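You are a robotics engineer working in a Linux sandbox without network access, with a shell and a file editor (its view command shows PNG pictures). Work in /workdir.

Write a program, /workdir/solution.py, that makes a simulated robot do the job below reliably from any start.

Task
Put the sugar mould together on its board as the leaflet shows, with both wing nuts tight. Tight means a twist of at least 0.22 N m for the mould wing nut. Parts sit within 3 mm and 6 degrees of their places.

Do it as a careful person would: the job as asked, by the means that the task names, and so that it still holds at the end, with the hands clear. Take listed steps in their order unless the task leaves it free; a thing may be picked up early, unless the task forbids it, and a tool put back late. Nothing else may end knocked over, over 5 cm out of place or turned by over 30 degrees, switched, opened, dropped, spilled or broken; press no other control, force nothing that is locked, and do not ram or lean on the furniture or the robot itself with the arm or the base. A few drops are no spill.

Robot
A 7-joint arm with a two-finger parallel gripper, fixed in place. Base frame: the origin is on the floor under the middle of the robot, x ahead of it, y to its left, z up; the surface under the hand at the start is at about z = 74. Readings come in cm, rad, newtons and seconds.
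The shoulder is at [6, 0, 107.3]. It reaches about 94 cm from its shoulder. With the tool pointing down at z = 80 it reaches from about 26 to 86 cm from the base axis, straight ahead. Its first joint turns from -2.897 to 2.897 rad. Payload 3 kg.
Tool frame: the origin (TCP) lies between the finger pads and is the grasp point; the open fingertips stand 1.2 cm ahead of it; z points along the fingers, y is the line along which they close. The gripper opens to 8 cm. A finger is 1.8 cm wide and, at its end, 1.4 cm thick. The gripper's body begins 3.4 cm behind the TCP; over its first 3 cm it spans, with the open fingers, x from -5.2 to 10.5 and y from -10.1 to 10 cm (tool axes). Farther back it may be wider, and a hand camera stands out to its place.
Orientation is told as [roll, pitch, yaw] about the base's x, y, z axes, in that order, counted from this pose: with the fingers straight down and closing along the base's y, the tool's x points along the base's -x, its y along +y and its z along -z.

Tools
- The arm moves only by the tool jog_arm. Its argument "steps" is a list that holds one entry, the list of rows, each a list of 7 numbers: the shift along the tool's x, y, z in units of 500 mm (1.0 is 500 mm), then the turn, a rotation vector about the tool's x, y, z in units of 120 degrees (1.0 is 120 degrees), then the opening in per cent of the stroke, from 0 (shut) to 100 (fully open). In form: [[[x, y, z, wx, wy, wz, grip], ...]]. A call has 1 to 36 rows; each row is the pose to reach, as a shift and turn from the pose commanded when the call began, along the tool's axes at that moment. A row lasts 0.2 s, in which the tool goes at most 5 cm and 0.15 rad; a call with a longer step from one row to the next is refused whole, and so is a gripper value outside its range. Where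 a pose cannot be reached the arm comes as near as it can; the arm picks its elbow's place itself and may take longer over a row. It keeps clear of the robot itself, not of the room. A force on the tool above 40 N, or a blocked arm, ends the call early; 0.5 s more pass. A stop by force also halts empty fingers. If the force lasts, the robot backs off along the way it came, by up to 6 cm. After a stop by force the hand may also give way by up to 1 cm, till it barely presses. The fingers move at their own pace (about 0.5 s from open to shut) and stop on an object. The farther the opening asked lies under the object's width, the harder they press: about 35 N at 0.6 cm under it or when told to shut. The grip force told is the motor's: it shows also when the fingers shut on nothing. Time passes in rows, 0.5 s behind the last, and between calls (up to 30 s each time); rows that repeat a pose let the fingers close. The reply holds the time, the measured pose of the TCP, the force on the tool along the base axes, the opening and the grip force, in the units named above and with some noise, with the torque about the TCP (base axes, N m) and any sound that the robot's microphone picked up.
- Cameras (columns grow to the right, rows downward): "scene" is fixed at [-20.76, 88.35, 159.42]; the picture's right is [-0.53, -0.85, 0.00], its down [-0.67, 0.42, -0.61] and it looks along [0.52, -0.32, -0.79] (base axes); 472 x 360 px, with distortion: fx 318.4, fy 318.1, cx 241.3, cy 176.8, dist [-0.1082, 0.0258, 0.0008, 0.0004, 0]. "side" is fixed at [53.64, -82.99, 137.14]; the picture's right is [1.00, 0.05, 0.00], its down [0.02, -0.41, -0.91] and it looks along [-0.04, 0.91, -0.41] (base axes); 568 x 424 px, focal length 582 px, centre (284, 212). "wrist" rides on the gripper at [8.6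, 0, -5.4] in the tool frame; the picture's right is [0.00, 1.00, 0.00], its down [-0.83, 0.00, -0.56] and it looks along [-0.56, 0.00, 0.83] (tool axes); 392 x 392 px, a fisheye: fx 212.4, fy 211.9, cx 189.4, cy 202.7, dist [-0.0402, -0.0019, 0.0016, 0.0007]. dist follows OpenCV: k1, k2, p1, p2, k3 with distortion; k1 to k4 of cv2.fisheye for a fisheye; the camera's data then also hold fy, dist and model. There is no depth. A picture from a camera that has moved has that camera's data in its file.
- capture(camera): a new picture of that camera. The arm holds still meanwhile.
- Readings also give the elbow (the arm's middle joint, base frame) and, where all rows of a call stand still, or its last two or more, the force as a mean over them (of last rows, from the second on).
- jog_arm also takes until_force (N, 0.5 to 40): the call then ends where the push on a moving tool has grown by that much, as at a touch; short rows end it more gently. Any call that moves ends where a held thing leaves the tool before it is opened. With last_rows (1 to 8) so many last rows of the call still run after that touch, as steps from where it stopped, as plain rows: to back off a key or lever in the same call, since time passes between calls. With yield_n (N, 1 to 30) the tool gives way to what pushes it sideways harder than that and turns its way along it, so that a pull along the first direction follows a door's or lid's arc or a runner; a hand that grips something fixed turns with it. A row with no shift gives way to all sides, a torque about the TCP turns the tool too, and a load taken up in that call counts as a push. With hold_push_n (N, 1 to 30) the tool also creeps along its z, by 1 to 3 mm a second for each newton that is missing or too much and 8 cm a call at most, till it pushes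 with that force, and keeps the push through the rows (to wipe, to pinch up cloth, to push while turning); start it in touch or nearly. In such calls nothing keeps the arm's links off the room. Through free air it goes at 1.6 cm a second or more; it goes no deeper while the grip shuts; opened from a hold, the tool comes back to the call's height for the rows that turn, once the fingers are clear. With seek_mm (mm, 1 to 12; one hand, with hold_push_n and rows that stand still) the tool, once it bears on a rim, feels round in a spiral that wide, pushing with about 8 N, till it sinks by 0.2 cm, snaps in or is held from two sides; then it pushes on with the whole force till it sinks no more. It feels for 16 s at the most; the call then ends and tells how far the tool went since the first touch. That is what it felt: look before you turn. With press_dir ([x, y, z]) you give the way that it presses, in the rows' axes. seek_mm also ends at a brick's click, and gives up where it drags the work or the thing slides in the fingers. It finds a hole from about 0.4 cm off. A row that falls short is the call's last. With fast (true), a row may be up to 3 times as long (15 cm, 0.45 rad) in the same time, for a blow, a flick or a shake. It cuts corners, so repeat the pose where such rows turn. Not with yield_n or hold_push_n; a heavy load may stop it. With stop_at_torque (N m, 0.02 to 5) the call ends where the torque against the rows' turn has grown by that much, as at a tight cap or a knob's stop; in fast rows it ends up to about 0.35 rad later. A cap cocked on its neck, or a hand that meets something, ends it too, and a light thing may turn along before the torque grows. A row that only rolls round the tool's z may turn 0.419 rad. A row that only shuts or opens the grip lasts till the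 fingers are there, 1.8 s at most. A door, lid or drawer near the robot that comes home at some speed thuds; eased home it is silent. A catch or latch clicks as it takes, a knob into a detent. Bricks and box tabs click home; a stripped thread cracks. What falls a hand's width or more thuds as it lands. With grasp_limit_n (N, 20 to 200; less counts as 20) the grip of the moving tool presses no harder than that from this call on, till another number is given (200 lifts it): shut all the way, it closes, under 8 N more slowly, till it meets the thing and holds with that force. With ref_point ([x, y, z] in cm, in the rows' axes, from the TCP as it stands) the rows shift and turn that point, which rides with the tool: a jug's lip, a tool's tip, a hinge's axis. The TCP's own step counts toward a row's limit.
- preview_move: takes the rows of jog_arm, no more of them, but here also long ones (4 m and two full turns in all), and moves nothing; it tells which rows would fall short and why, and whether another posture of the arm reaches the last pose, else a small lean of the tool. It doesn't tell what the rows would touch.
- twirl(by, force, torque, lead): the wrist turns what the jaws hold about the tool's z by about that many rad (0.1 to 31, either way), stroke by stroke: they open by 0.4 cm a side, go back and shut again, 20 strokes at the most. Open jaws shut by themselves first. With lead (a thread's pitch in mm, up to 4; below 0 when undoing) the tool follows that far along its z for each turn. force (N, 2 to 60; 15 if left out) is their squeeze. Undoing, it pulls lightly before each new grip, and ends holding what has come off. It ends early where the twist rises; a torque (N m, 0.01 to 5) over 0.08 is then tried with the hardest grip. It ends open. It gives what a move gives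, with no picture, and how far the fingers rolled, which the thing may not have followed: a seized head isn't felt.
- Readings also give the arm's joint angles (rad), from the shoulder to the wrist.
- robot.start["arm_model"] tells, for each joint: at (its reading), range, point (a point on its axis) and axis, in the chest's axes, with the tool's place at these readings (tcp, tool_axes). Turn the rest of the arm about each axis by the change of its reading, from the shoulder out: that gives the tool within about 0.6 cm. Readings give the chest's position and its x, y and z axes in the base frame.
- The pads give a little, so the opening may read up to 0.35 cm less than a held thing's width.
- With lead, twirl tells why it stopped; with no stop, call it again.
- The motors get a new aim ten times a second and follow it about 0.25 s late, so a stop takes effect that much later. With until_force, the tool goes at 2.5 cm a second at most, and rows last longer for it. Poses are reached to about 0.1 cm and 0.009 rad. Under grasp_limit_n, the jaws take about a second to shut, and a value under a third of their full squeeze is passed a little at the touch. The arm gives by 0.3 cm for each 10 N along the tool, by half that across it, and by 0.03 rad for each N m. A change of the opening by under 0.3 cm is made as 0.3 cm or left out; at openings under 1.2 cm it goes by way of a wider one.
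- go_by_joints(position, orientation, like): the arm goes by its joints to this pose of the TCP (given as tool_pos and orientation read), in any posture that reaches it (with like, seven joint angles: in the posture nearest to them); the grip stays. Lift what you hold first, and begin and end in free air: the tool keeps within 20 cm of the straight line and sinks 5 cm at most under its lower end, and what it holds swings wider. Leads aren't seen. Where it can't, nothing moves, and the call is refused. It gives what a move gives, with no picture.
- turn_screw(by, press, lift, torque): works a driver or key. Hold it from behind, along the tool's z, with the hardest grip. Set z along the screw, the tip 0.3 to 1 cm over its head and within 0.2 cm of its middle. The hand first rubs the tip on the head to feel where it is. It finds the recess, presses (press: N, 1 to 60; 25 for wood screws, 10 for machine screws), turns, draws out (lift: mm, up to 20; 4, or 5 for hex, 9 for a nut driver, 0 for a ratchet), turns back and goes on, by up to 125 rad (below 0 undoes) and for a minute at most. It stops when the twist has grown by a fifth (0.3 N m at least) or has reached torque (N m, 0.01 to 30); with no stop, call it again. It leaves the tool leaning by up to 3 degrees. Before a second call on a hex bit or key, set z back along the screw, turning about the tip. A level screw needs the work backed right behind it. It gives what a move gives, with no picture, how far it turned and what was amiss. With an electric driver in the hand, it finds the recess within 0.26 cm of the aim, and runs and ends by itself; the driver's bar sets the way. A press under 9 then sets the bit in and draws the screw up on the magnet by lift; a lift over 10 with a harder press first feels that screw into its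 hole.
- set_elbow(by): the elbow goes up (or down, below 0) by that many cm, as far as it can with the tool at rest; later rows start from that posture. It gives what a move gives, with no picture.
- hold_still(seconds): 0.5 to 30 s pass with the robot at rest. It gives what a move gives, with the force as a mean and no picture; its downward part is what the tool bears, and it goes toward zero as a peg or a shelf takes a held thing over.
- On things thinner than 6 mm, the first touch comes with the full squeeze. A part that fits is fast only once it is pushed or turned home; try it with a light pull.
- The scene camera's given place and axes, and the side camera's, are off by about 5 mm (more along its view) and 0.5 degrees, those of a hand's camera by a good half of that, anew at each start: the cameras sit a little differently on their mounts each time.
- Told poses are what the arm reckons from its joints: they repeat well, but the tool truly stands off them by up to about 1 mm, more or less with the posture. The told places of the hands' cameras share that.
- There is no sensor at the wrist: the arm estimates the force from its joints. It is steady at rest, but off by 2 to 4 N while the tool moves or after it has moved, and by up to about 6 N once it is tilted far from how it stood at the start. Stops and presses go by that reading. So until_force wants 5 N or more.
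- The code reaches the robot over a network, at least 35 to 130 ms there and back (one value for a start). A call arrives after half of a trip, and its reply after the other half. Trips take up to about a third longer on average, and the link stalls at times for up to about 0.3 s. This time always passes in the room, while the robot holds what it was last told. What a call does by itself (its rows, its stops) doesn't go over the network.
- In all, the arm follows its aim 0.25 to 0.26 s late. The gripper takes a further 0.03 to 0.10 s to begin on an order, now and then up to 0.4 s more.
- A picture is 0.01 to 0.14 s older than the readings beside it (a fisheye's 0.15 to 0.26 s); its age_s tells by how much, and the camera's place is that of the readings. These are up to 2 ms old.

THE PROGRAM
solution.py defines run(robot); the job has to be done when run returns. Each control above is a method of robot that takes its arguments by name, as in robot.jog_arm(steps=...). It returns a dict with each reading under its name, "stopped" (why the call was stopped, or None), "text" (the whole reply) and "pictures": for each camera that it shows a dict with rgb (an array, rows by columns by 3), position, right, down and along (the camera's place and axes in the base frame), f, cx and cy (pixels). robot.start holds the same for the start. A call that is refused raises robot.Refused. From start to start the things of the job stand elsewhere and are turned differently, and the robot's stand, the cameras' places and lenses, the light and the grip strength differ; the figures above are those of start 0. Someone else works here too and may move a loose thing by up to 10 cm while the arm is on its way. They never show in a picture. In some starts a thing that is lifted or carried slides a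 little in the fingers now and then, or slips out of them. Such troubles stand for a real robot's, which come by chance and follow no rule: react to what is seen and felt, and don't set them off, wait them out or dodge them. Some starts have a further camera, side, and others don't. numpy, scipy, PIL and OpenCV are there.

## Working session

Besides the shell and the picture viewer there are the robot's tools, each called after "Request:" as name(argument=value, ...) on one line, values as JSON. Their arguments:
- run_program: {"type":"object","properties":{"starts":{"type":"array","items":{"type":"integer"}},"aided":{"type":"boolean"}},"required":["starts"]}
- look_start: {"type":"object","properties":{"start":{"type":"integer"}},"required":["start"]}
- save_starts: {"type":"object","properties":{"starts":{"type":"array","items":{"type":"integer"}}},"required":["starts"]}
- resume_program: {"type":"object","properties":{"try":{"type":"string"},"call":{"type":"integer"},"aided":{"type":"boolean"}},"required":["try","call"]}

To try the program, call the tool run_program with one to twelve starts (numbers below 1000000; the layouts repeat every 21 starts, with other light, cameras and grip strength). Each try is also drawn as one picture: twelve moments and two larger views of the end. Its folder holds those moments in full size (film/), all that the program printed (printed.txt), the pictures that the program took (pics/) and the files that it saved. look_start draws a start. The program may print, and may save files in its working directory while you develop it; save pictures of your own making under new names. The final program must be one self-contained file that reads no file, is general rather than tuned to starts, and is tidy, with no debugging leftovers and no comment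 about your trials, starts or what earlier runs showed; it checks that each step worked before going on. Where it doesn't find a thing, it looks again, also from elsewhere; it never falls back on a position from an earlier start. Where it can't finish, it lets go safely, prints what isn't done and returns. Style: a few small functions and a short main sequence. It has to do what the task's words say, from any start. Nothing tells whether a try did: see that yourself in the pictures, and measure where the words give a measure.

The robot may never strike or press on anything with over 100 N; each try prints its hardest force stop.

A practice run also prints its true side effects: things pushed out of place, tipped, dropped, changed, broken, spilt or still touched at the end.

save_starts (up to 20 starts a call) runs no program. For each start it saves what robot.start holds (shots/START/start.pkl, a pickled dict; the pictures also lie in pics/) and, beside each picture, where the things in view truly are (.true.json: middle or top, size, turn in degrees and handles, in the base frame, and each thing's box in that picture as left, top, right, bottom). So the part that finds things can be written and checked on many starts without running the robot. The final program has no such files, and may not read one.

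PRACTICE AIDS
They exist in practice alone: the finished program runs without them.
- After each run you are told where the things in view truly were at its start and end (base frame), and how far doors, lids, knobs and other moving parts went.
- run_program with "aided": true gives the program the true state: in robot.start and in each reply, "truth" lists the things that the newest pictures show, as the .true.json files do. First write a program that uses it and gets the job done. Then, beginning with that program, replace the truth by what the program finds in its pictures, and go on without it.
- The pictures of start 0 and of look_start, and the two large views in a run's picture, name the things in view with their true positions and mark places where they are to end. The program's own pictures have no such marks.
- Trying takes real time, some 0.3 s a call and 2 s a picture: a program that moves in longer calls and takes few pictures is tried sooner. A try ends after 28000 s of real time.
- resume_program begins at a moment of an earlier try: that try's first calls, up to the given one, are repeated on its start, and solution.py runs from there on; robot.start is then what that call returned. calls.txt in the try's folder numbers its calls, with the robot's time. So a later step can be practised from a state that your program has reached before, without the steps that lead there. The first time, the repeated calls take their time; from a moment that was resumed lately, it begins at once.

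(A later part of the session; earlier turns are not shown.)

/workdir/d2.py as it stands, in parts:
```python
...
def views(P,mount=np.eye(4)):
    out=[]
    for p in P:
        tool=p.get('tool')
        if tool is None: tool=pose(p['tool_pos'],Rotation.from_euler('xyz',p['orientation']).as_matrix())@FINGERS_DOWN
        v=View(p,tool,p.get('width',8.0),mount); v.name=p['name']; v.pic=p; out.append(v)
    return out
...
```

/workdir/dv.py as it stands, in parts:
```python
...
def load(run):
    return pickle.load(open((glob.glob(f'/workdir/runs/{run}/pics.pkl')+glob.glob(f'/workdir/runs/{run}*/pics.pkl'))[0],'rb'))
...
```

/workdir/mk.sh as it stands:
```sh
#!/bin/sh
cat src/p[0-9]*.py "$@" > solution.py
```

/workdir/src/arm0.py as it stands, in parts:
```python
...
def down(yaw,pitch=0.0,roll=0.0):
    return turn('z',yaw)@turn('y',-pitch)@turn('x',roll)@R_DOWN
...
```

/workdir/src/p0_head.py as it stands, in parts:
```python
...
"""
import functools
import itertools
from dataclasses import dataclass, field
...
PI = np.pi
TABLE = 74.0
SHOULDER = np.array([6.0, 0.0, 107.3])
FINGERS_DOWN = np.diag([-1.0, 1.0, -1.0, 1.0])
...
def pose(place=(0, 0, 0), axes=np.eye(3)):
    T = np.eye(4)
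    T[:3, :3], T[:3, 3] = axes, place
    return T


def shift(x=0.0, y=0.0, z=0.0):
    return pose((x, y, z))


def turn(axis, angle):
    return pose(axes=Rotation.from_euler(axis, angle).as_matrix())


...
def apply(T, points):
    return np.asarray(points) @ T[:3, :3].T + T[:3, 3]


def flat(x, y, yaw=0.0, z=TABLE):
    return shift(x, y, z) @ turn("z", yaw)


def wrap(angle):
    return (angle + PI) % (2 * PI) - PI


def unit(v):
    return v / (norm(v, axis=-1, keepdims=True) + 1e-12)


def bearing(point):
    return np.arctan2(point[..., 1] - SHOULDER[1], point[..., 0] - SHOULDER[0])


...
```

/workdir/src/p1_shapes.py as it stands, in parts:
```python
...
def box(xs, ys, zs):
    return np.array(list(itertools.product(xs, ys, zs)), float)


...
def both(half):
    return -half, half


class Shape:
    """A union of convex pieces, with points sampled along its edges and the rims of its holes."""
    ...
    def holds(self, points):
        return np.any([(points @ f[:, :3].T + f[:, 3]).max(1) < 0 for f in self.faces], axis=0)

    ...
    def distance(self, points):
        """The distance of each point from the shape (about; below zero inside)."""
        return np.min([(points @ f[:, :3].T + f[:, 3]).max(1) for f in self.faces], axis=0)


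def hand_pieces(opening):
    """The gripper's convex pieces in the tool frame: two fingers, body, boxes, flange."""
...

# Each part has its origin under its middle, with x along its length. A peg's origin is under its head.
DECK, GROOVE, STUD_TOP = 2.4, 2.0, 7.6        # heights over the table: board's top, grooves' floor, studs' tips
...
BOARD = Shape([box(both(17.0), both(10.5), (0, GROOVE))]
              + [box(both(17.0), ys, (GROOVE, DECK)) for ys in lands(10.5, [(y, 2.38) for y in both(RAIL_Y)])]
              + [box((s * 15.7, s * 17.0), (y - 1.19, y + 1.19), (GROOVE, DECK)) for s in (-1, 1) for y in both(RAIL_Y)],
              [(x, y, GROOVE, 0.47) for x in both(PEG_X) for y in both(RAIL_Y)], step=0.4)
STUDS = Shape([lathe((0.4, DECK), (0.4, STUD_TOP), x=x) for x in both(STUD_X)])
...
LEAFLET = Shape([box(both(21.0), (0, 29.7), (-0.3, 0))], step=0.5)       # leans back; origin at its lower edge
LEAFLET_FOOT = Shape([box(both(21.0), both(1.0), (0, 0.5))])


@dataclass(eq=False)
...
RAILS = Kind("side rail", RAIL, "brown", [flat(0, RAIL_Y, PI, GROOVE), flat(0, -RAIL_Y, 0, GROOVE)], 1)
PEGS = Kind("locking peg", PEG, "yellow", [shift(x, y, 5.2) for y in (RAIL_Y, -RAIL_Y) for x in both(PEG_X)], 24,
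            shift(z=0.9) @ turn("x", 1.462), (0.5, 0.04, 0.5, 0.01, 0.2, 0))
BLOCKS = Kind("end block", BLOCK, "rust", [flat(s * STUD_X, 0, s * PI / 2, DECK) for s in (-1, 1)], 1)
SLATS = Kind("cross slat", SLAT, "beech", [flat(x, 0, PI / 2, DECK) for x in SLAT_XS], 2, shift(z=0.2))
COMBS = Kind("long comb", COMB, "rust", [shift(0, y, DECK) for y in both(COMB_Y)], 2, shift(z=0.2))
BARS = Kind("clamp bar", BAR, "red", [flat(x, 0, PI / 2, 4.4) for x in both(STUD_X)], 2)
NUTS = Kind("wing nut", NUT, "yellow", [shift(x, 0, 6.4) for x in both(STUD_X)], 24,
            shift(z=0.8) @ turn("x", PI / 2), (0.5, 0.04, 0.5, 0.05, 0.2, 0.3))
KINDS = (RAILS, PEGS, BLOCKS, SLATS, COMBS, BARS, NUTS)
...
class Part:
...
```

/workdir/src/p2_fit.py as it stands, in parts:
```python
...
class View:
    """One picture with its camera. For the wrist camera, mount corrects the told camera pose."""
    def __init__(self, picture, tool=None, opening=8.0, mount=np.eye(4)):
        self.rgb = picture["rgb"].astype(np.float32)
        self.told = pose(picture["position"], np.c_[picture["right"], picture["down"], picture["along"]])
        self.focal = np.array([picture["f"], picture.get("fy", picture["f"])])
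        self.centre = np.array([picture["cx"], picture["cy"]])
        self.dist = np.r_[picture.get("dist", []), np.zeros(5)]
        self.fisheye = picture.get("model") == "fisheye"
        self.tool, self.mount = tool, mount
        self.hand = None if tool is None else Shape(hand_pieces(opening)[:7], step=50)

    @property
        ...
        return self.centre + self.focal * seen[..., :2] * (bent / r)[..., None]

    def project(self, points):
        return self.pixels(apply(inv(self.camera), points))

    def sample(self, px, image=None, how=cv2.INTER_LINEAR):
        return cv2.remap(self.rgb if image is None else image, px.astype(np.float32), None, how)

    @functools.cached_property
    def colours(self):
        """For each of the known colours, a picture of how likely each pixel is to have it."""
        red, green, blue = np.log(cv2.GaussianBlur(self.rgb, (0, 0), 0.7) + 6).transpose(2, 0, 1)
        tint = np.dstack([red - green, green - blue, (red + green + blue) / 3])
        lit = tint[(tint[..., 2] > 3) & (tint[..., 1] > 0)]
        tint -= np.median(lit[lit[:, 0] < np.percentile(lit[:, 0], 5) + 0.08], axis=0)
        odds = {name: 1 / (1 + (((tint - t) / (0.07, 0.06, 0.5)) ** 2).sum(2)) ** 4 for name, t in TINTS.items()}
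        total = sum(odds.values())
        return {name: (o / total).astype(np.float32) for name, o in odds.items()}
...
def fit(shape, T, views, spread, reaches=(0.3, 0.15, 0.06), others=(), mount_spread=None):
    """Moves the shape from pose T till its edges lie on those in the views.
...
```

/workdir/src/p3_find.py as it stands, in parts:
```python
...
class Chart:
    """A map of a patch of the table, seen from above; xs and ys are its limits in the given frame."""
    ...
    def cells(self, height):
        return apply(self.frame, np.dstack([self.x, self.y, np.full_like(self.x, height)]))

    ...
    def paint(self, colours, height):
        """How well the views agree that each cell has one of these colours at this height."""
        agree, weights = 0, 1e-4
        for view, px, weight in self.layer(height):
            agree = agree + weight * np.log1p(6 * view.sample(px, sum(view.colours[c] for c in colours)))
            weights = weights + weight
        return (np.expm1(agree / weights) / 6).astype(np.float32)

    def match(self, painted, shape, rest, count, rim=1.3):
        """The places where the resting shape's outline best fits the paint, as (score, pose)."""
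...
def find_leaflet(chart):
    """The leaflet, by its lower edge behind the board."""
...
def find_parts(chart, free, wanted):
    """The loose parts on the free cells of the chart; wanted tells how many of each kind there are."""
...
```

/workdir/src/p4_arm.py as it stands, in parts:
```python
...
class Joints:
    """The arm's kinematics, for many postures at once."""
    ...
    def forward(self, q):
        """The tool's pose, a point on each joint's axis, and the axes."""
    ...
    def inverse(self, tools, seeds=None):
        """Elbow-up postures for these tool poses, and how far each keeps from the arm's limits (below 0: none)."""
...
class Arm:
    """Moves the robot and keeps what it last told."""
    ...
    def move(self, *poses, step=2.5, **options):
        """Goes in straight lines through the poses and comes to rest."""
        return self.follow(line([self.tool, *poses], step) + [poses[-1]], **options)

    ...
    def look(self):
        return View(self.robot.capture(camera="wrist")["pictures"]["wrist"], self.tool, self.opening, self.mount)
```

```bash
cd /workdir; python - <<'E'
s=open('src/p1_shapes.py').read()
s=s.replace('''    @functools.cached_property
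    def cloud(self):''','''    def joined(self, other, T):
        """This shape together with another that lies at T."""
        both_, R = copy.copy(self), T[:3, :3].T
        both_.faces = self.faces + [f @ inv(T) for f in other.faces]
        both_.points = np.vstack([self.points, apply(T, other.points)])
        for name in ("tangents", "face_a", "face_b"):
            setattr(both_, name, np.vstack([getattr(self, name), getattr(other, name) @ R]))
        return both_

    @functools.cached_property
    def cloud(self):''')
s=s.replace('''LEAFLET_FOOT = Shape([box(both(21.0), both(1.0), (0, 0.5))])
''','''LEAFLET_FOOT = Shape([box(both(21.0), both(1.0), (0, 0.5))])
PEG_STAND = Shape([box(both(4.0), both(4.0), (0, 2.4))])
''')
s=s.replace('''# Each part has its origin''','''@functools.lru_cache(None)
def hand(opening):
    """The fingers and the rest of the gripper, as two shapes."""
    pieces = hand_pieces(opening)
    return Shape(pieces[:6], step=50), Shape(pieces[6:], step=50)


# Each part has its origin''')
open('src/p1_shapes.py','w').write(s)
s=open('src/p0_head.py').read()
s=s.replace("import functools\n","import copy\nimport functools\n")
open('src/p0_head.py','w').write(s)
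s=open('src/p2_fit.py').read()
s=s.replace('''        self.hand = None if tool is None else Shape(hand_pieces(opening)[:7], step=50)
''','''        self.hand = None if tool is None else Shape(hand_pieces(opening)[:7], step=50)
''')
open('src/p2_fit.py','w').write(s)
E
cat > src/p5_plan.py <<'E'


# ---------------------------------------------------------------- planning

@dataclass(eq=False)
class Grip:
    """A way to take a part. Both poses are the tool's, in the part's frame: as it comes, and as it then holds."""
    cost: float
    width: float
    opening: float
    come: np.ndarray
    hold: np.ndarray


def grips_on_wood(part):
    """Across the faces, from above. Pitch and lean are for parts that lie far out, close in or hemmed in."""
    kind, (length, half, top) = part.kind, part.kind.shape.high
    offsets = {RAILS: (0, 2.1, 4.2, 6.3, 8.4, 10.5), BLOCKS: (0, 3.9, 5.0), SLATS: (0, 1.0, 4.0, 4.9),
               COMBS: (2.1, 6.3, 10.3), BARS: (0, 2.5, 5.0)}[kind]
    depth = -0.1 if kind is BARS else 0.3
    for x, end, pitch, lean in itertools.product(sorted({s * x for x in offsets for s in (-1, 1)}), (0, PI),
                                                 np.arange(-2, 4) * 0.2, (0, -0.16, 0.16, -0.32, 0.32)):
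        over = turn("z", end) @ shift(x, 0, top - depth + 0.5 * abs(pitch))
        hold = over @ turn("y", -pitch) @ FINGERS_DOWN
        come = shift(z=abs(lean)) @ over @ turn("x", lean) @ turn("y", -pitch) @ FINGERS_DOWN
        near_end = apply(inv(hold) @ over, (-length - x, 0, depth))
        unseen = kind is not RAILS and near_end[0] - 8.6 > 0.25 * (near_end[2] + 5.4)
        cost = 0.1 * abs(x) + 2 * abs(pitch) + 10 * abs(lean) + 2 * unseen
        for play in (1.5, 0.8):
            yield Grip(cost + 0.4 / play, 2 * half, round(2 * half + play + 2 * abs(lean), 1), come, hold)


def grips_on_lying(part):
    """A peg by its head, a nut by its wing tips; the fingers slant toward the end that has to go down."""
    width, middle = (1.8, 0.8) if part.kind is PEGS else (4.2, 1.65)
    axis = part.pose[:3, 2]
    level = shift(*apply(part.pose, (0, 0, middle))) @ turn("z", np.arctan2(-axis[1], -axis[0]))
    for slant, play in itertools.product((0.45, 0.3, 0.15, 0), (1.5, 0.8)):
        tool = level @ turn("y", -slant) @ FINGERS_DOWN
        tool = tool @ shift(z=(tool[2, 3] - TABLE - 0.2 - np.sin(slant)) / np.cos(slant) - 1.15)
        yield Grip(2 * (0.45 - slant) + 0.4 / play, width, width + play, *[inv(part.pose) @ tool] * 2)


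def room(tool, opening, obstacles, wrist):
    """How far the hand and wrist keep from things. The fingers are placed more exactly, so theirs counts fourfold."""
    obstacles = obstacles[norm(obstacles - tool[:3, 3], axis=1) < 40]
    close = apply(inv(tool), obstacles[norm(obstacles - tool[:3, 3], axis=1) < 22])
    fingers, body = (min(shape.distance(points).min(initial=9), apply(tool, shape.corners)[:, 2].min() - TABLE)
                     for shape, points in zip(hand(opening), (close[norm(close, axis=1) < 9], close)))
    return min(4 * fingers, body, min(norm(obstacles - wrist, axis=1).min(initial=20), wrist[2] - TABLE) - 7)


def effort(joints, tools, openings, obstacles, rise):
    """The cost of working at each of these tool poses, and of rising from there; infinite where it can't be done."""
    q, margin = joints.inverse(tools)
    margin = np.minimum(margin, joints.inverse(shift(z=rise) @ tools, q)[1])
    wrists, costs = joints.forward(q)[1][:, 5], np.full(len(q), np.inf)
    for i in np.flatnonzero(margin > 0.03):
        space = room(tools[i], openings[i], obstacles, wrists[i])
        if space > 0.3:
            costs[i] = 0.15 / margin[i] + 1.2 / min(space, 3)
    return costs


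def choose(joints, part, goals, obstacles):
    """The best way to take the part and bring it to one of the goals, as (cost, grip, goal)."""
    grips = sorted((grips_on_lying if part.kind.colour == "yellow" else grips_on_wood)(part), key=lambda g: g.cost)
    best = np.inf, None, None
    while grips and grips[0].cost + 1 < best[0]:
        batch, grips = grips[:24], grips[24:]
        taking = effort(joints, np.array([part.pose @ g.come for g in batch]), [g.opening for g in batch], obstacles, 5)
        ways = [(g.cost + t, g, goal) for g, t in zip(batch, taking) if g.cost + t < best[0] for goal in goals]
        if ways:
            setting = effort(joints, np.array([goal @ g.hold for _, g, goal in ways]),
                             [round(g.width + 0.8, 1) for _, g, _ in ways], obstacles, 5)
            best = min([best] + [(c + s, g, goal) for (c, g, goal), s in zip(ways, setting)], key=lambda w: w[0])
    return best
E
cat > src/p6_bench.py <<'E'


# ---------------------------------------------------------------- what is known of the table

class Bench:
    def __init__(self, board):
        self.board = board
        self.seated = []                    # parts in the mould, in the board's frame
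        self.loose = []                     # parts on the table
        self.others = np.empty((0, 3))      # points on the leaflet, the racks and the peg stand

    def mould(self):
        return functools.reduce(lambda shape, p: shape.joined(p.kind.shape, p.pose), self.seated, BOARD)

    def obstacles(self, but=None):
        mould = np.vstack([BOARD.cloud, STUDS.cloud] + [p.cloud for p in self.seated])
        return np.vstack([apply(self.board, mould), self.others] + [p.cloud for p in self.loose if p is not but])

    def take_stock(self, views):
        """Finds the loose parts and whatever else stands on the table."""
        chart = Chart(views, self.board, (-66, 66), (-23, 40))
        leaflet = find_leaflet(chart)
        on_leaflet = apply(inv(leaflet), chart.cells(0))
        free = ((abs(chart.x) > 17.5) | (abs(chart.y) > 11)) & ((abs(on_leaflet[..., 0]) > 22) | (on_leaflet[..., 1] < -1))
        self.loose = find_parts(chart, free, {k: len(k.seats) - sum(p.kind is k for p in self.seated) for k in KINDS})
        pale = chart.paint(["pale"], 1.4) * free * (chart.y > -20)
        racks = chart.cells(1.4)[::3, ::3][ndimage.binary_opening(pale > 0.5, iterations=2)[::3, ::3]]
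        stand = chart.match(pale, PEG_STAND, shift(), 1)[0][1]
        self.others = np.vstack([apply(leaflet, LEAFLET.cloud), racks, apply(stand, PEG_STAND.cloud)])
E
cat > /tmp/a.py <<'E'
exec(open('d2.py').read())
cal=pickle.load(open('cal.pkl','rb')); out={}
for s in cal:
    P=load(f'007_start{s}'); B,m=cal[s]; b=Bench(B); b.take_stock(views(P,m)[:10])
    out[s]=(B,b.others,[(KINDS.index(p.kind),p.pose) for p in b.loose]); print(s,len(b.loose),len(b.others))
pickle.dump(out,open('found.pkl','wb'))
E
python /tmp/a.py
cat > plan_test.py <<'E'
exec(open('d2.py').read())
F=pickle.load(open('found.pkl','rb'))
st=pickle.load(open('shots/0/start.pkl','rb'))
J=Joints(st,pose(st['tool_pos'],Rotation.from_euler('xyz',st['orientation']).as_matrix())@FINGERS_DOWN)
for s in (map(int,sys.argv[1:]) if sys.argv[1:] else F):
    B,o,L=F[s]; b=Bench(B); b.others=o; b.loose=[Part(KINDS[k],T) for k,T in L]; line=''; t=time.time(); bad=[]
    for k in KINDS:
        line+=' |'+k.name.split()[1]
        for seat in k.seats:
            goals=[B@shift(z={PEGS:3.2,NUTS:1.2}.get(k,0))@seat@turn('z',2*PI*i/k.turns) for i in range(k.turns)]
            c,g,goal,p=min([(*choose(J,p,goals,b.obstacles(p)),p) for p in b.loose if p.kind is k],key=lambda w:w[0])
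            line+=' %.1f'%c
            if c>5: bad.append('   %s %.1f uv %s r %.0f yaw-rel %.0f'%(k.name,c,apply(inv(B),p.pose[:3,3])[:2].round(1),norm(p.pose[:2,3]-SHOULDER[:2]),np.degrees(wrap(np.arctan2(*(-p.pose[1::-1,2] if k.turns>2 else p.pose[1::-1,0]))-bearing(p.pose[:3,3])))))
            b.loose.remove(p); b.seated.append(Part(k,seat))
    print(s,line,'%.0fs'%(time.time()-t)); print(*bad,sep='\n') if bad else 0
E
python plan_test.py
```

```text
0 19 3348
1 19 3407
2 19 3413
7 19 3561
8 19 3402
10 19 3419
12 19 3465
16 19 3366
17 19 3444
18 19 3508
0  |rail 1.6 1.9 |peg 3.6 5.9 inf inf |block 2.1 4.0 |slat 2.6 2.6 1.9 2.7 2.7 |comb 2.5 3.2 |bar 2.2 3.7 |nut 4.7 inf 24s
   locking peg 5.9 uv [20.7 -6.7] r 56 yaw-rel -102
   locking peg inf uv [41.2 16.3] r 84 yaw-rel 169
   locking peg inf uv [52.1 12.1] r 85 yaw-rel 107
   wing nut inf uv [54.3  6.2] r 81 yaw-rel 157
1  |rail 1.6 1.5 |peg 2.7 2.7 3.9 inf |block 2.3 5.8 |slat 2.2 2.9 2.1 3.1 3.8 |comb 3.0 3.1 |bar 3.7 4.1 |nut 2.7 inf 31s
   locking peg inf uv [33.  0.] r 55 yaw-rel 25
   end block 5.8 uv [28.4 32.3] r 85 yaw-rel 113
   wing nut inf uv [21.  13.7] r 66 yaw-rel -138
2  |rail 1.4 2.4 |peg 2.6 3.5 3.9 inf |block 2.2 4.0 |slat 2.9 3.0 2.5 3.6 4.7 |comb 2.7 2.9 |bar 3.9 4.5 |nut 2.5 inf 30s
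   locking peg inf uv [11.3 16.5] r 62 yaw-rel -87
   wing nut inf uv [ 4.3 16.8] r 63 yaw-rel -63
7  |rail 1.6 4.2 |peg 2.6 2.7 3.3 3.7 |block 2.1 2.2 |slat 2.2 3.0 2.2 3.3 4.3 |comb 2.9 5.1 |bar 4.2 4.8 |nut 3.3 inf 32s
   long comb 5.1 uv [-44.1   5.8] r 84 yaw-rel -49
   wing nut inf uv [23.5  5.4] r 51 yaw-rel -169
8  |rail 1.9 2.1 |peg 2.6 2.8 3.4 inf |block 2.1 2.2 |slat 2.2 2.9 2.3 2.8 3.4 |comb 2.7 3.2 |bar 3.8 4.1 |nut 2.5 inf 28s
   locking peg inf uv [14.2 20. ] r 67 yaw-rel 154
   wing nut inf uv [21.3 -4.8] r 43 yaw-rel 6
10  |rail 2.5 1.8 |peg 3.6 3.6 3.4 inf |block 2.5 3.7 |slat 2.3 2.8 2.0 2.8 4.6 |comb 2.5 3.1 |bar 3.4 3.8 |nut 2.5 inf 26s
   locking peg inf uv [ 38.5 -20.7] r 51 yaw-rel -54
   wing nut inf uv [ 0.2 14.2] r 75 yaw-rel -135
12  |rail 1.4 2.3 |peg 2.9 inf inf inf |block 2.2 6.1 |slat 2.2 2.4 2.2 3.1 3.1 |comb 2.5 3.0 |bar 4.2 4.7 |nut 3.5 inf 29s
   locking peg inf uv [22.5 -5.3] r 48 yaw-rel 119
   locking peg inf uv [ 43.3 -17. ] r 48 yaw-rel 149
   locking peg inf uv [34.4 30.9] r 86 yaw-rel 143
   end block 6.1 uv [-6.3 17. ] r 71 yaw-rel -86
   wing nut inf uv [11.7 19.7] r 72 yaw-rel 8
16  |rail 1.4 inf |peg 2.7 2.8 3.4 4.1 |block 2.2 2.3 |slat 2.8 2.8 2.0 3.1 3.6 |comb 2.6 2.9 |bar 3.1 4.9 |nut 2.6 2.8 32s
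   side rail inf uv [-10.7  17.8] r 73 yaw-rel -108
17  |rail 2.6 1.7 |peg 2.9 3.3 4.0 8.5 |block 3.6 3.9 |slat 2.2 2.4 2.5 3.8 7.2 |comb 3.1 4.4 |bar 3.7 5.2 |nut 3.0 3.3 32s
   locking peg 8.5 uv [46.9  8.3] r 64 yaw-rel -113
   cross slat 7.2 uv [  6.  -20.8] r 25 yaw-rel -110
   clamp bar 5.2 uv [ -7.9 -17.7] r 34 yaw-rel -125
18  |rail 1.7 2.1 |peg 2.9 3.6 inf inf |block 2.4 2.5 |slat 2.2 2.2 2.2 3.1 inf |comb 2.7 2.7 |bar 3.8 4.7 |nut inf inf 20s
   locking peg inf uv [30.8 24.6] r 79 yaw-rel 163
   locking peg inf uv [32.7  2.4] r 59 yaw-rel -174
   cross slat inf uv [30.6 32.3] r 87 yaw-rel -97
   wing nut inf uv [53.6 14.5] r 79 yaw-rel -118
   wing nut inf uv [ 8.4 15.7] r 68 yaw-rel -68
```

```bash
cd /workdir; cat > /tmp/a.py <<'E'
exec(open('plan_test.py').read().split('for s in (')[0])
np.set_printoptions(precision=1)
for s in (1,8,12):
    B,o,L=F[s]; b=Bench(B); b.others=o; b.loose=[Part(KINDS[k],T) for k,T in L]
    for k in KINDS:
        if k in (PEGS,NUTS):
            for p in b.loose:
                if p.kind is k:
                    G=list(grips_on_lying(p)); tools=np.array([p.pose@g.come for g in G]); q,m=J.inverse(tools); w=J.forward(q)[1][:,5]
                    print(s,k.name,apply(inv(B),p.pose[:3,3])[:2],'ik',m[::2],'room',np.array([room(t,g.opening,b.obstacles(p),x) for t,g,x in zip(tools,G,w)]))
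            for seat in k.seats:
                goals=[B@shift(z={PEGS:3.2,NUTS:1.2}.get(k,0))@seat@turn('z',2*PI*i/k.turns) for i in range(k.turns)]
                E=np.array([effort(J,np.array([goal@g.hold for goal in goals]),[round(g.width+.8,1)]*24,b.obstacles(),5) for g in G[::2]])
                print('    seat',seat[:2,3],E.min(1),E.argmin(1),np.isfinite(E).sum(1))
                if k is PEGS: b.seated.append(Part(k,seat))
        else: b.seated+=[Part(k,x) for x in k.seats]
        b.loose=[p for p in b.loose if p.kind is not k]
E
python /tmp/a.py
```

```text
1 locking peg [ 39.5 -20.9] ik [0.6 0.5 0.4 0.4] room [0.8 0.8 0.6 0.8 0.7 0.8 0.8 0.8]
1 locking peg [56.4  8.7] ik [0.8 0.8 0.8 0.7] room [0.8 0.8 0.8 0.8 0.8 0.8 0.8 0.8]
1 locking peg [22.7 24. ] ik [-1.  -1.  -1.   0.4] room [0.8 0.8 0.8 0.8 0.8 0.8 0.8 0.8]
1 locking peg [33.  0.] ik [0.7 0.6 0.7 0.8] room [-1.2 -1.2 -0.7 -0.7 -0.9 -0.9 -0.9 -0.7]
    seat [-6.3  7.9] [0.8 0.9 1.2 2. ] [21 11 15 15] [15 11  3  1]
    seat [6.3 7.9] [0.7 0.9 1.  2.5] [9 9 9 9] [17 14  4  2]
    seat [-6.3 -7.9] [0.6 0.7 0.7 0.9] [ 0 10 11 10] [21 19 11  6]
    seat [ 6.3 -7.9] [0.6 0.8 1.  1.4] [ 0  0  3 14] [21 19 11  4]
1 wing nut [21.  13.7] ik [ 0. -1. -1. -1.] room [-0.5 -0.5 -1.1 -1.1 -1.5 -1.5 -1.7 -1.7]
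1 wing nut [41.7 24.4] ik [ 0.5  0.4  0.3 -1. ] room [0.8 0.8 0.8 0.8 0.8 0.8 0.8 0.8]
    seat [-13.4   0. ] [0.6 0.7 0.8 1.4] [7 6 6 6] [16  7  4  2]
    seat [13.4  0. ] [0.6 0.6 0.6 0.9] [18 18 18 18] [21 10  7  3]
8 locking peg [50.4 11.7] ik [0.4 0.7 0.7 0.7] room [0.8 0.8 0.8 0.8 0.8 0.8 0.8 0.8]
8 locking peg [14.2 20. ] ik [0.6 0.7 0.8 0.9] room [-1.6 -1.6 -0.9 -0.9  0.   0.  -0.9 -0.9]
8 locking peg [46.4 -4.1] ik [-1.   0.1  0.6  0.8] room [0.5 0.5 0.8 0.8 0.8 0.8 0.8 0.8]
8 locking peg [49.3 25.2] ik [0.6 0.6 0.5 0.3] room [0.8 0.8 0.8 0.8 0.8 0.8 0.8 0.8]
    seat [-6.3  7.9] [0.6 0.7 0.9 1.9] [22 22 22 21] [19 16  5  3]
    seat [6.3 7.9] [0.6 0.7 0.8 2. ] [22 22 22 21] [21 17  6  3]
    seat [-6.3 -7.9] [0.6 0.7 0.8 1. ] [ 0 10 11 10] [21 18 10  6]
    seat [ 6.3 -7.9] [0.6 0.8 1.  2.2] [ 0  0  3 11] [21 19 11  5]
8 wing nut [52.1  5.4] ik [1. 1. 1. 1.] room [0.8 0.8 0.8 0.8 0.8 0.8 0.8 0.8]
8 wing nut [21.3 -4.8] ik [-1.   0.2  0.3  0.4] room [-2.  -2.6 -1.8 -2.6 -1.8 -2.6 -1.8 -2.6]
    seat [-13.4   0. ] [0.6 0.6 0.7 1. ] [6 6 6 6] [21  9  5  5]
    seat [13.4  0. ] [0.6 0.6 0.6 0.9] [19 18 18 18] [21 10  7  7]
12 locking peg [22.5 -5.3] ik [0.9 0.8 0.7 0.6] room [-1.8 -0.6 -1.8 -0.4 -1.7 -0.4 -1.4 -0.4]
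12 locking peg [ 43.3 -17. ] ik [0.8 0.8 0.7 0.6] room [-2.5 -2.4 -2.7 -2.4 -2.7 -2.4 -2.7 -2.4]
12 locking peg [ 31.5 -19.4] ik [0.4 0.5 0.4 0.3] room [0.8 0.8 0.8 0.8 0.8 0.8 0.8 0.8]
12 locking peg [34.4 30.9] ik [-1. -1. -1. -1.] room [0.8 0.8 0.8 0.8 0.8 0.8 0.8 0.8]
    seat [-6.3  7.9] [0.7 0.9 1.3 2.1] [21 11 15 15] [16 12  4  2]
    seat [6.3 7.9] [0.7 0.9 1.1 2.8] [9 9 9 9] [17 14  4  1]
    seat [-6.3 -7.9] [0.6 0.7 0.8 1. ] [ 0 10 11 10] [21 19 10  4]
    seat [ 6.3 -7.9] [0.6 0.8 1.1 1.4] [ 0 23  3 14] [21 19 10  4]
12 wing nut [42.2 15.3] ik [0.1 0.2 0.3 0.5] room [0.8 0.8 0.8 0.8 0.8 0.8 0.8 0.8]
12 wing nut [11.7 19.7] ik [0.6 0.8 0.9 0.8] room [-1.3 -1.3 -1.2 -1.2 -1.1 -1.1 -0.1 -0.1]
    seat [-13.4   0. ] [0.6 0.6 0.7 1.1] [6 6 6 6] [18  8  5  3]
    seat [13.4  0. ] [0.6 0.5 0.6 0.9] [18 18 18 18] [21 10  7  4]
```

```bash
cd /workdir; cat > src/p7_job.py <<'E'


# ---------------------------------------------------------------- getting about

class Mishap(Exception):
    """A step did not work out."""


def raised(T, by):
    return shift(z=by) @ T


def route(arm, goal, q_goal, height, sag):
    """Up to the height, round the robot (drawn in by sag) with the wrist turning as its joints allow, and down."""
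    ends = np.array([arm.tool[:3, 3], goal[:3, 3]])
    top, radii, angles = max(height, *ends[:, 2]), norm(ends[:, :2] - SHOULDER[:2], axis=1), bearing(ends)
    radii = radii.clip(32 if top > ends[:, 2].min() + 2 else 0)
    n = int(max(abs(q_goal - arm.q).max() / 0.11, (norm(ends[1] - ends[0]) + 2 * sag) / 3.5)) + 2
    s = np.linspace(0, 1, n)
    postures = arm.q + s[:, None] * (q_goal - arm.q)
    path = arm.joints.forward(postures)[0]
    r, a = radii[0] + s * (radii[1] - radii[0]) - sag * np.sin(PI * s), angles[0] + s * wrap(angles[1] - angles[0])
    path[:, :3, 3] = np.c_[SHOULDER[0] + r * np.cos(a), SHOULDER[1] + r * np.sin(a), np.full(n, top)]
    path[0, :3, :3], path[-1, :3, :3] = arm.tool[:3, :3], goal[:3, :3]
    return path, postures


def travel(arm, goal, obstacles=np.empty((0, 3)), load=None):
    """Brings the tool to the goal by the lowest way that is clear. load is a held part, in the tool's frame."""
    q_goal, ways = arm.joints.inverse([goal])[0][0], []
    for height, sag in itertools.product(TABLE + np.array([11, 15, 20, 26, 33]), (0, 12)):
        path, postures = route(arm, goal, q_goal, height, sag)
        q, margin = arm.joints.inverse(path, postures)
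        space = min(room(T, 8.0, obstacles, w) for T, w in zip(path, arm.joints.forward(q)[1][:, 5]))
        if load:
            space = min(space, *(load.kind.shape.distance(apply(inv(T @ load.pose), obstacles)).min() for T in path))
        ways.append((min(space, 1.5) - 10 * (margin.min() < 0), path))
        if ways[-1][0] == 1.5:
            break
    path = max(ways, key=lambda w: w[0])[1]
    if not arm.move(*path, goal, goal, step=4.5):
        raise Mishap("the arm was stopped on its way: %s" % arm.reply["stopped"])


def camera_at(place, heading, pitch):
    """The tool pose that puts the wrist camera at this place, drawn into easy reach."""
    out = place[:2] - SHOULDER[:2]
    spot = SHOULDER[:2] + unit(out) * np.clip(norm(out), 30, 66)
    return flat(*spot, heading, place[2]) @ turn("y", -pitch) @ FINGERS_DOWN @ shift(-8.6, 0, 5.4)


# ---------------------------------------------------------------- looking round

def sight_board(views, rejected):
    """The likeliest place of the board in the views, with its y axis pointing away from the robot."""
    chart = Chart(views, flat(*SHOULDER[:2]), (-80, 80), (-80, 80), 0.6)
    wood = chart.paint(["pale", "brown"], DECK) - chart.paint(["table"], DECK)
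    for _, T in chart.match(wood, BOARD, shift(), 8, rim=3):
        if 30 < norm(T[:2, 3] - SHOULDER[:2]) < 75 and all(norm(T[:3, 3] - U[:3, 3]) > 8 for U in rejected):
            return T if T[:2, 1] @ (T[:2, 3] - SHOULDER[:2]) > 0 else T @ turn("z", PI)
    raise Mishap("the board was not found")


def find_board(arm):
    """Finds the board and, from pictures taken all round it, how the wrist camera truly sits on the hand."""
    pictures, rejected = arm.robot.start["pictures"], []
    overviews = [View(pictures["scene"]), View(pictures["wrist"], arm.tool, arm.opening)]
    for _ in range(5):
        board = sight_board(overviews, rejected)
        travel(arm, camera_at(board[:3, 3] + (0, 0, 40), bearing(board[:3, 3]), -0.35))
        overviews.append(arm.look())
        board = sight_board(overviews, rejected)
        board, share, _ = fit(BOARD, board, overviews[-1:], (1, 1, 0.5, 0.01, 0.01, 0.05), (1.5, 1.2, 0.8, 0.4, 0.2))
        if share < 0.45:
            rejected.append(board)
            continue
        views = []
        for heading, pitch in ((-1.57, 0), (0, 0), (0, -0.55), (1.57, 0), (3.0, 0), (3.0, -0.45)):
            travel(arm, flat(*board[:2, 3], bearing(board[:3, 3]) + heading, TABLE + 18) @ turn("y", -pitch) @ FINGERS_DOWN)
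            views.append(arm.look())
        board = flat(*board[:2, 3], np.arctan2(board[1, 0], board[0, 0]))
        board, share, _ = fit(BOARD, board, views, (1, 1, 0.1, 0.002, 0.002, 0.05), (1.0, 0.8, 0.6, 0.4, 0.3, 0.15, 0.06, 0.06),
                              mount_spread=(0.3, 0.3, 0.3, 0.01, 0.01, 0.01))
        if share > 0.75:
            arm.mount = views[0].mount
            return board
    raise Mishap("the board was not found")


def survey(arm, bench):
    """Looks the whole table over from above."""
    heading, views = np.arctan2(bench.board[1, 1], bench.board[0, 1]), []
    for x, y in ((46, -12), (46, 10), (23, 10), (23, -12), (0, -12), (0, 8), (-23, 10), (-23, -12), (-46, -12), (-46, 10)):
        travel(arm, camera_at(apply(bench.board, (x, y, 31)), heading, -0.26), bench.obstacles())
        views.append(arm.look())
    bench.take_stock(views)
E
cat > src/dev.py <<'E'


# ======== development hooks (not part of the final program)
import pickle, time
np.set_printoptions(precision=2, suppress=True, linewidth=200)
LOG = dict(pics=[], fits=[])
_look = Arm.look
def _dev_look(self):
    pic = self.robot.capture(camera="wrist"); truth = pic.get("truth"); pic = pic["pictures"]["wrist"]
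    v = View(pic, self.tool, self.opening, self.mount); v.index = len(LOG["pics"])
    pic.update(tool=self.tool, width=self.opening, name="", mount=self.mount, truth=truth, t=self.reply["time_s"], q=self.q)
    LOG["pics"].append(pic); return v
Arm.look = _dev_look
def six(T): return np.r_[T[:3, 3], Rotation.from_matrix(T[:3, :3]).as_euler("xyz")]
def dump():
    pickle.dump(LOG["pics"], open("pics.pkl", "wb")); pickle.dump({k: v for k, v in LOG.items() if k != "pics"}, open("log.pkl", "wb"))
E
cat > src/x3.py <<'E'


def run(robot):
    try:
        arm=Arm(robot); bench=Bench(find_board(arm)); survey(arm,bench)
        LOG['found']=(bench.board,bench.others,[(KINDS.index(p.kind),p.pose) for p in bench.loose]); LOG['mount']=arm.mount
        print(len(bench.loose),len(LOG['pics']),min(p.info[0] for p in bench.loose),min(p.info[1] for p in bench.loose))
    finally: dump()
E
sh mk.sh src/dev.py src/x3.py
```

```text
(no output)
```

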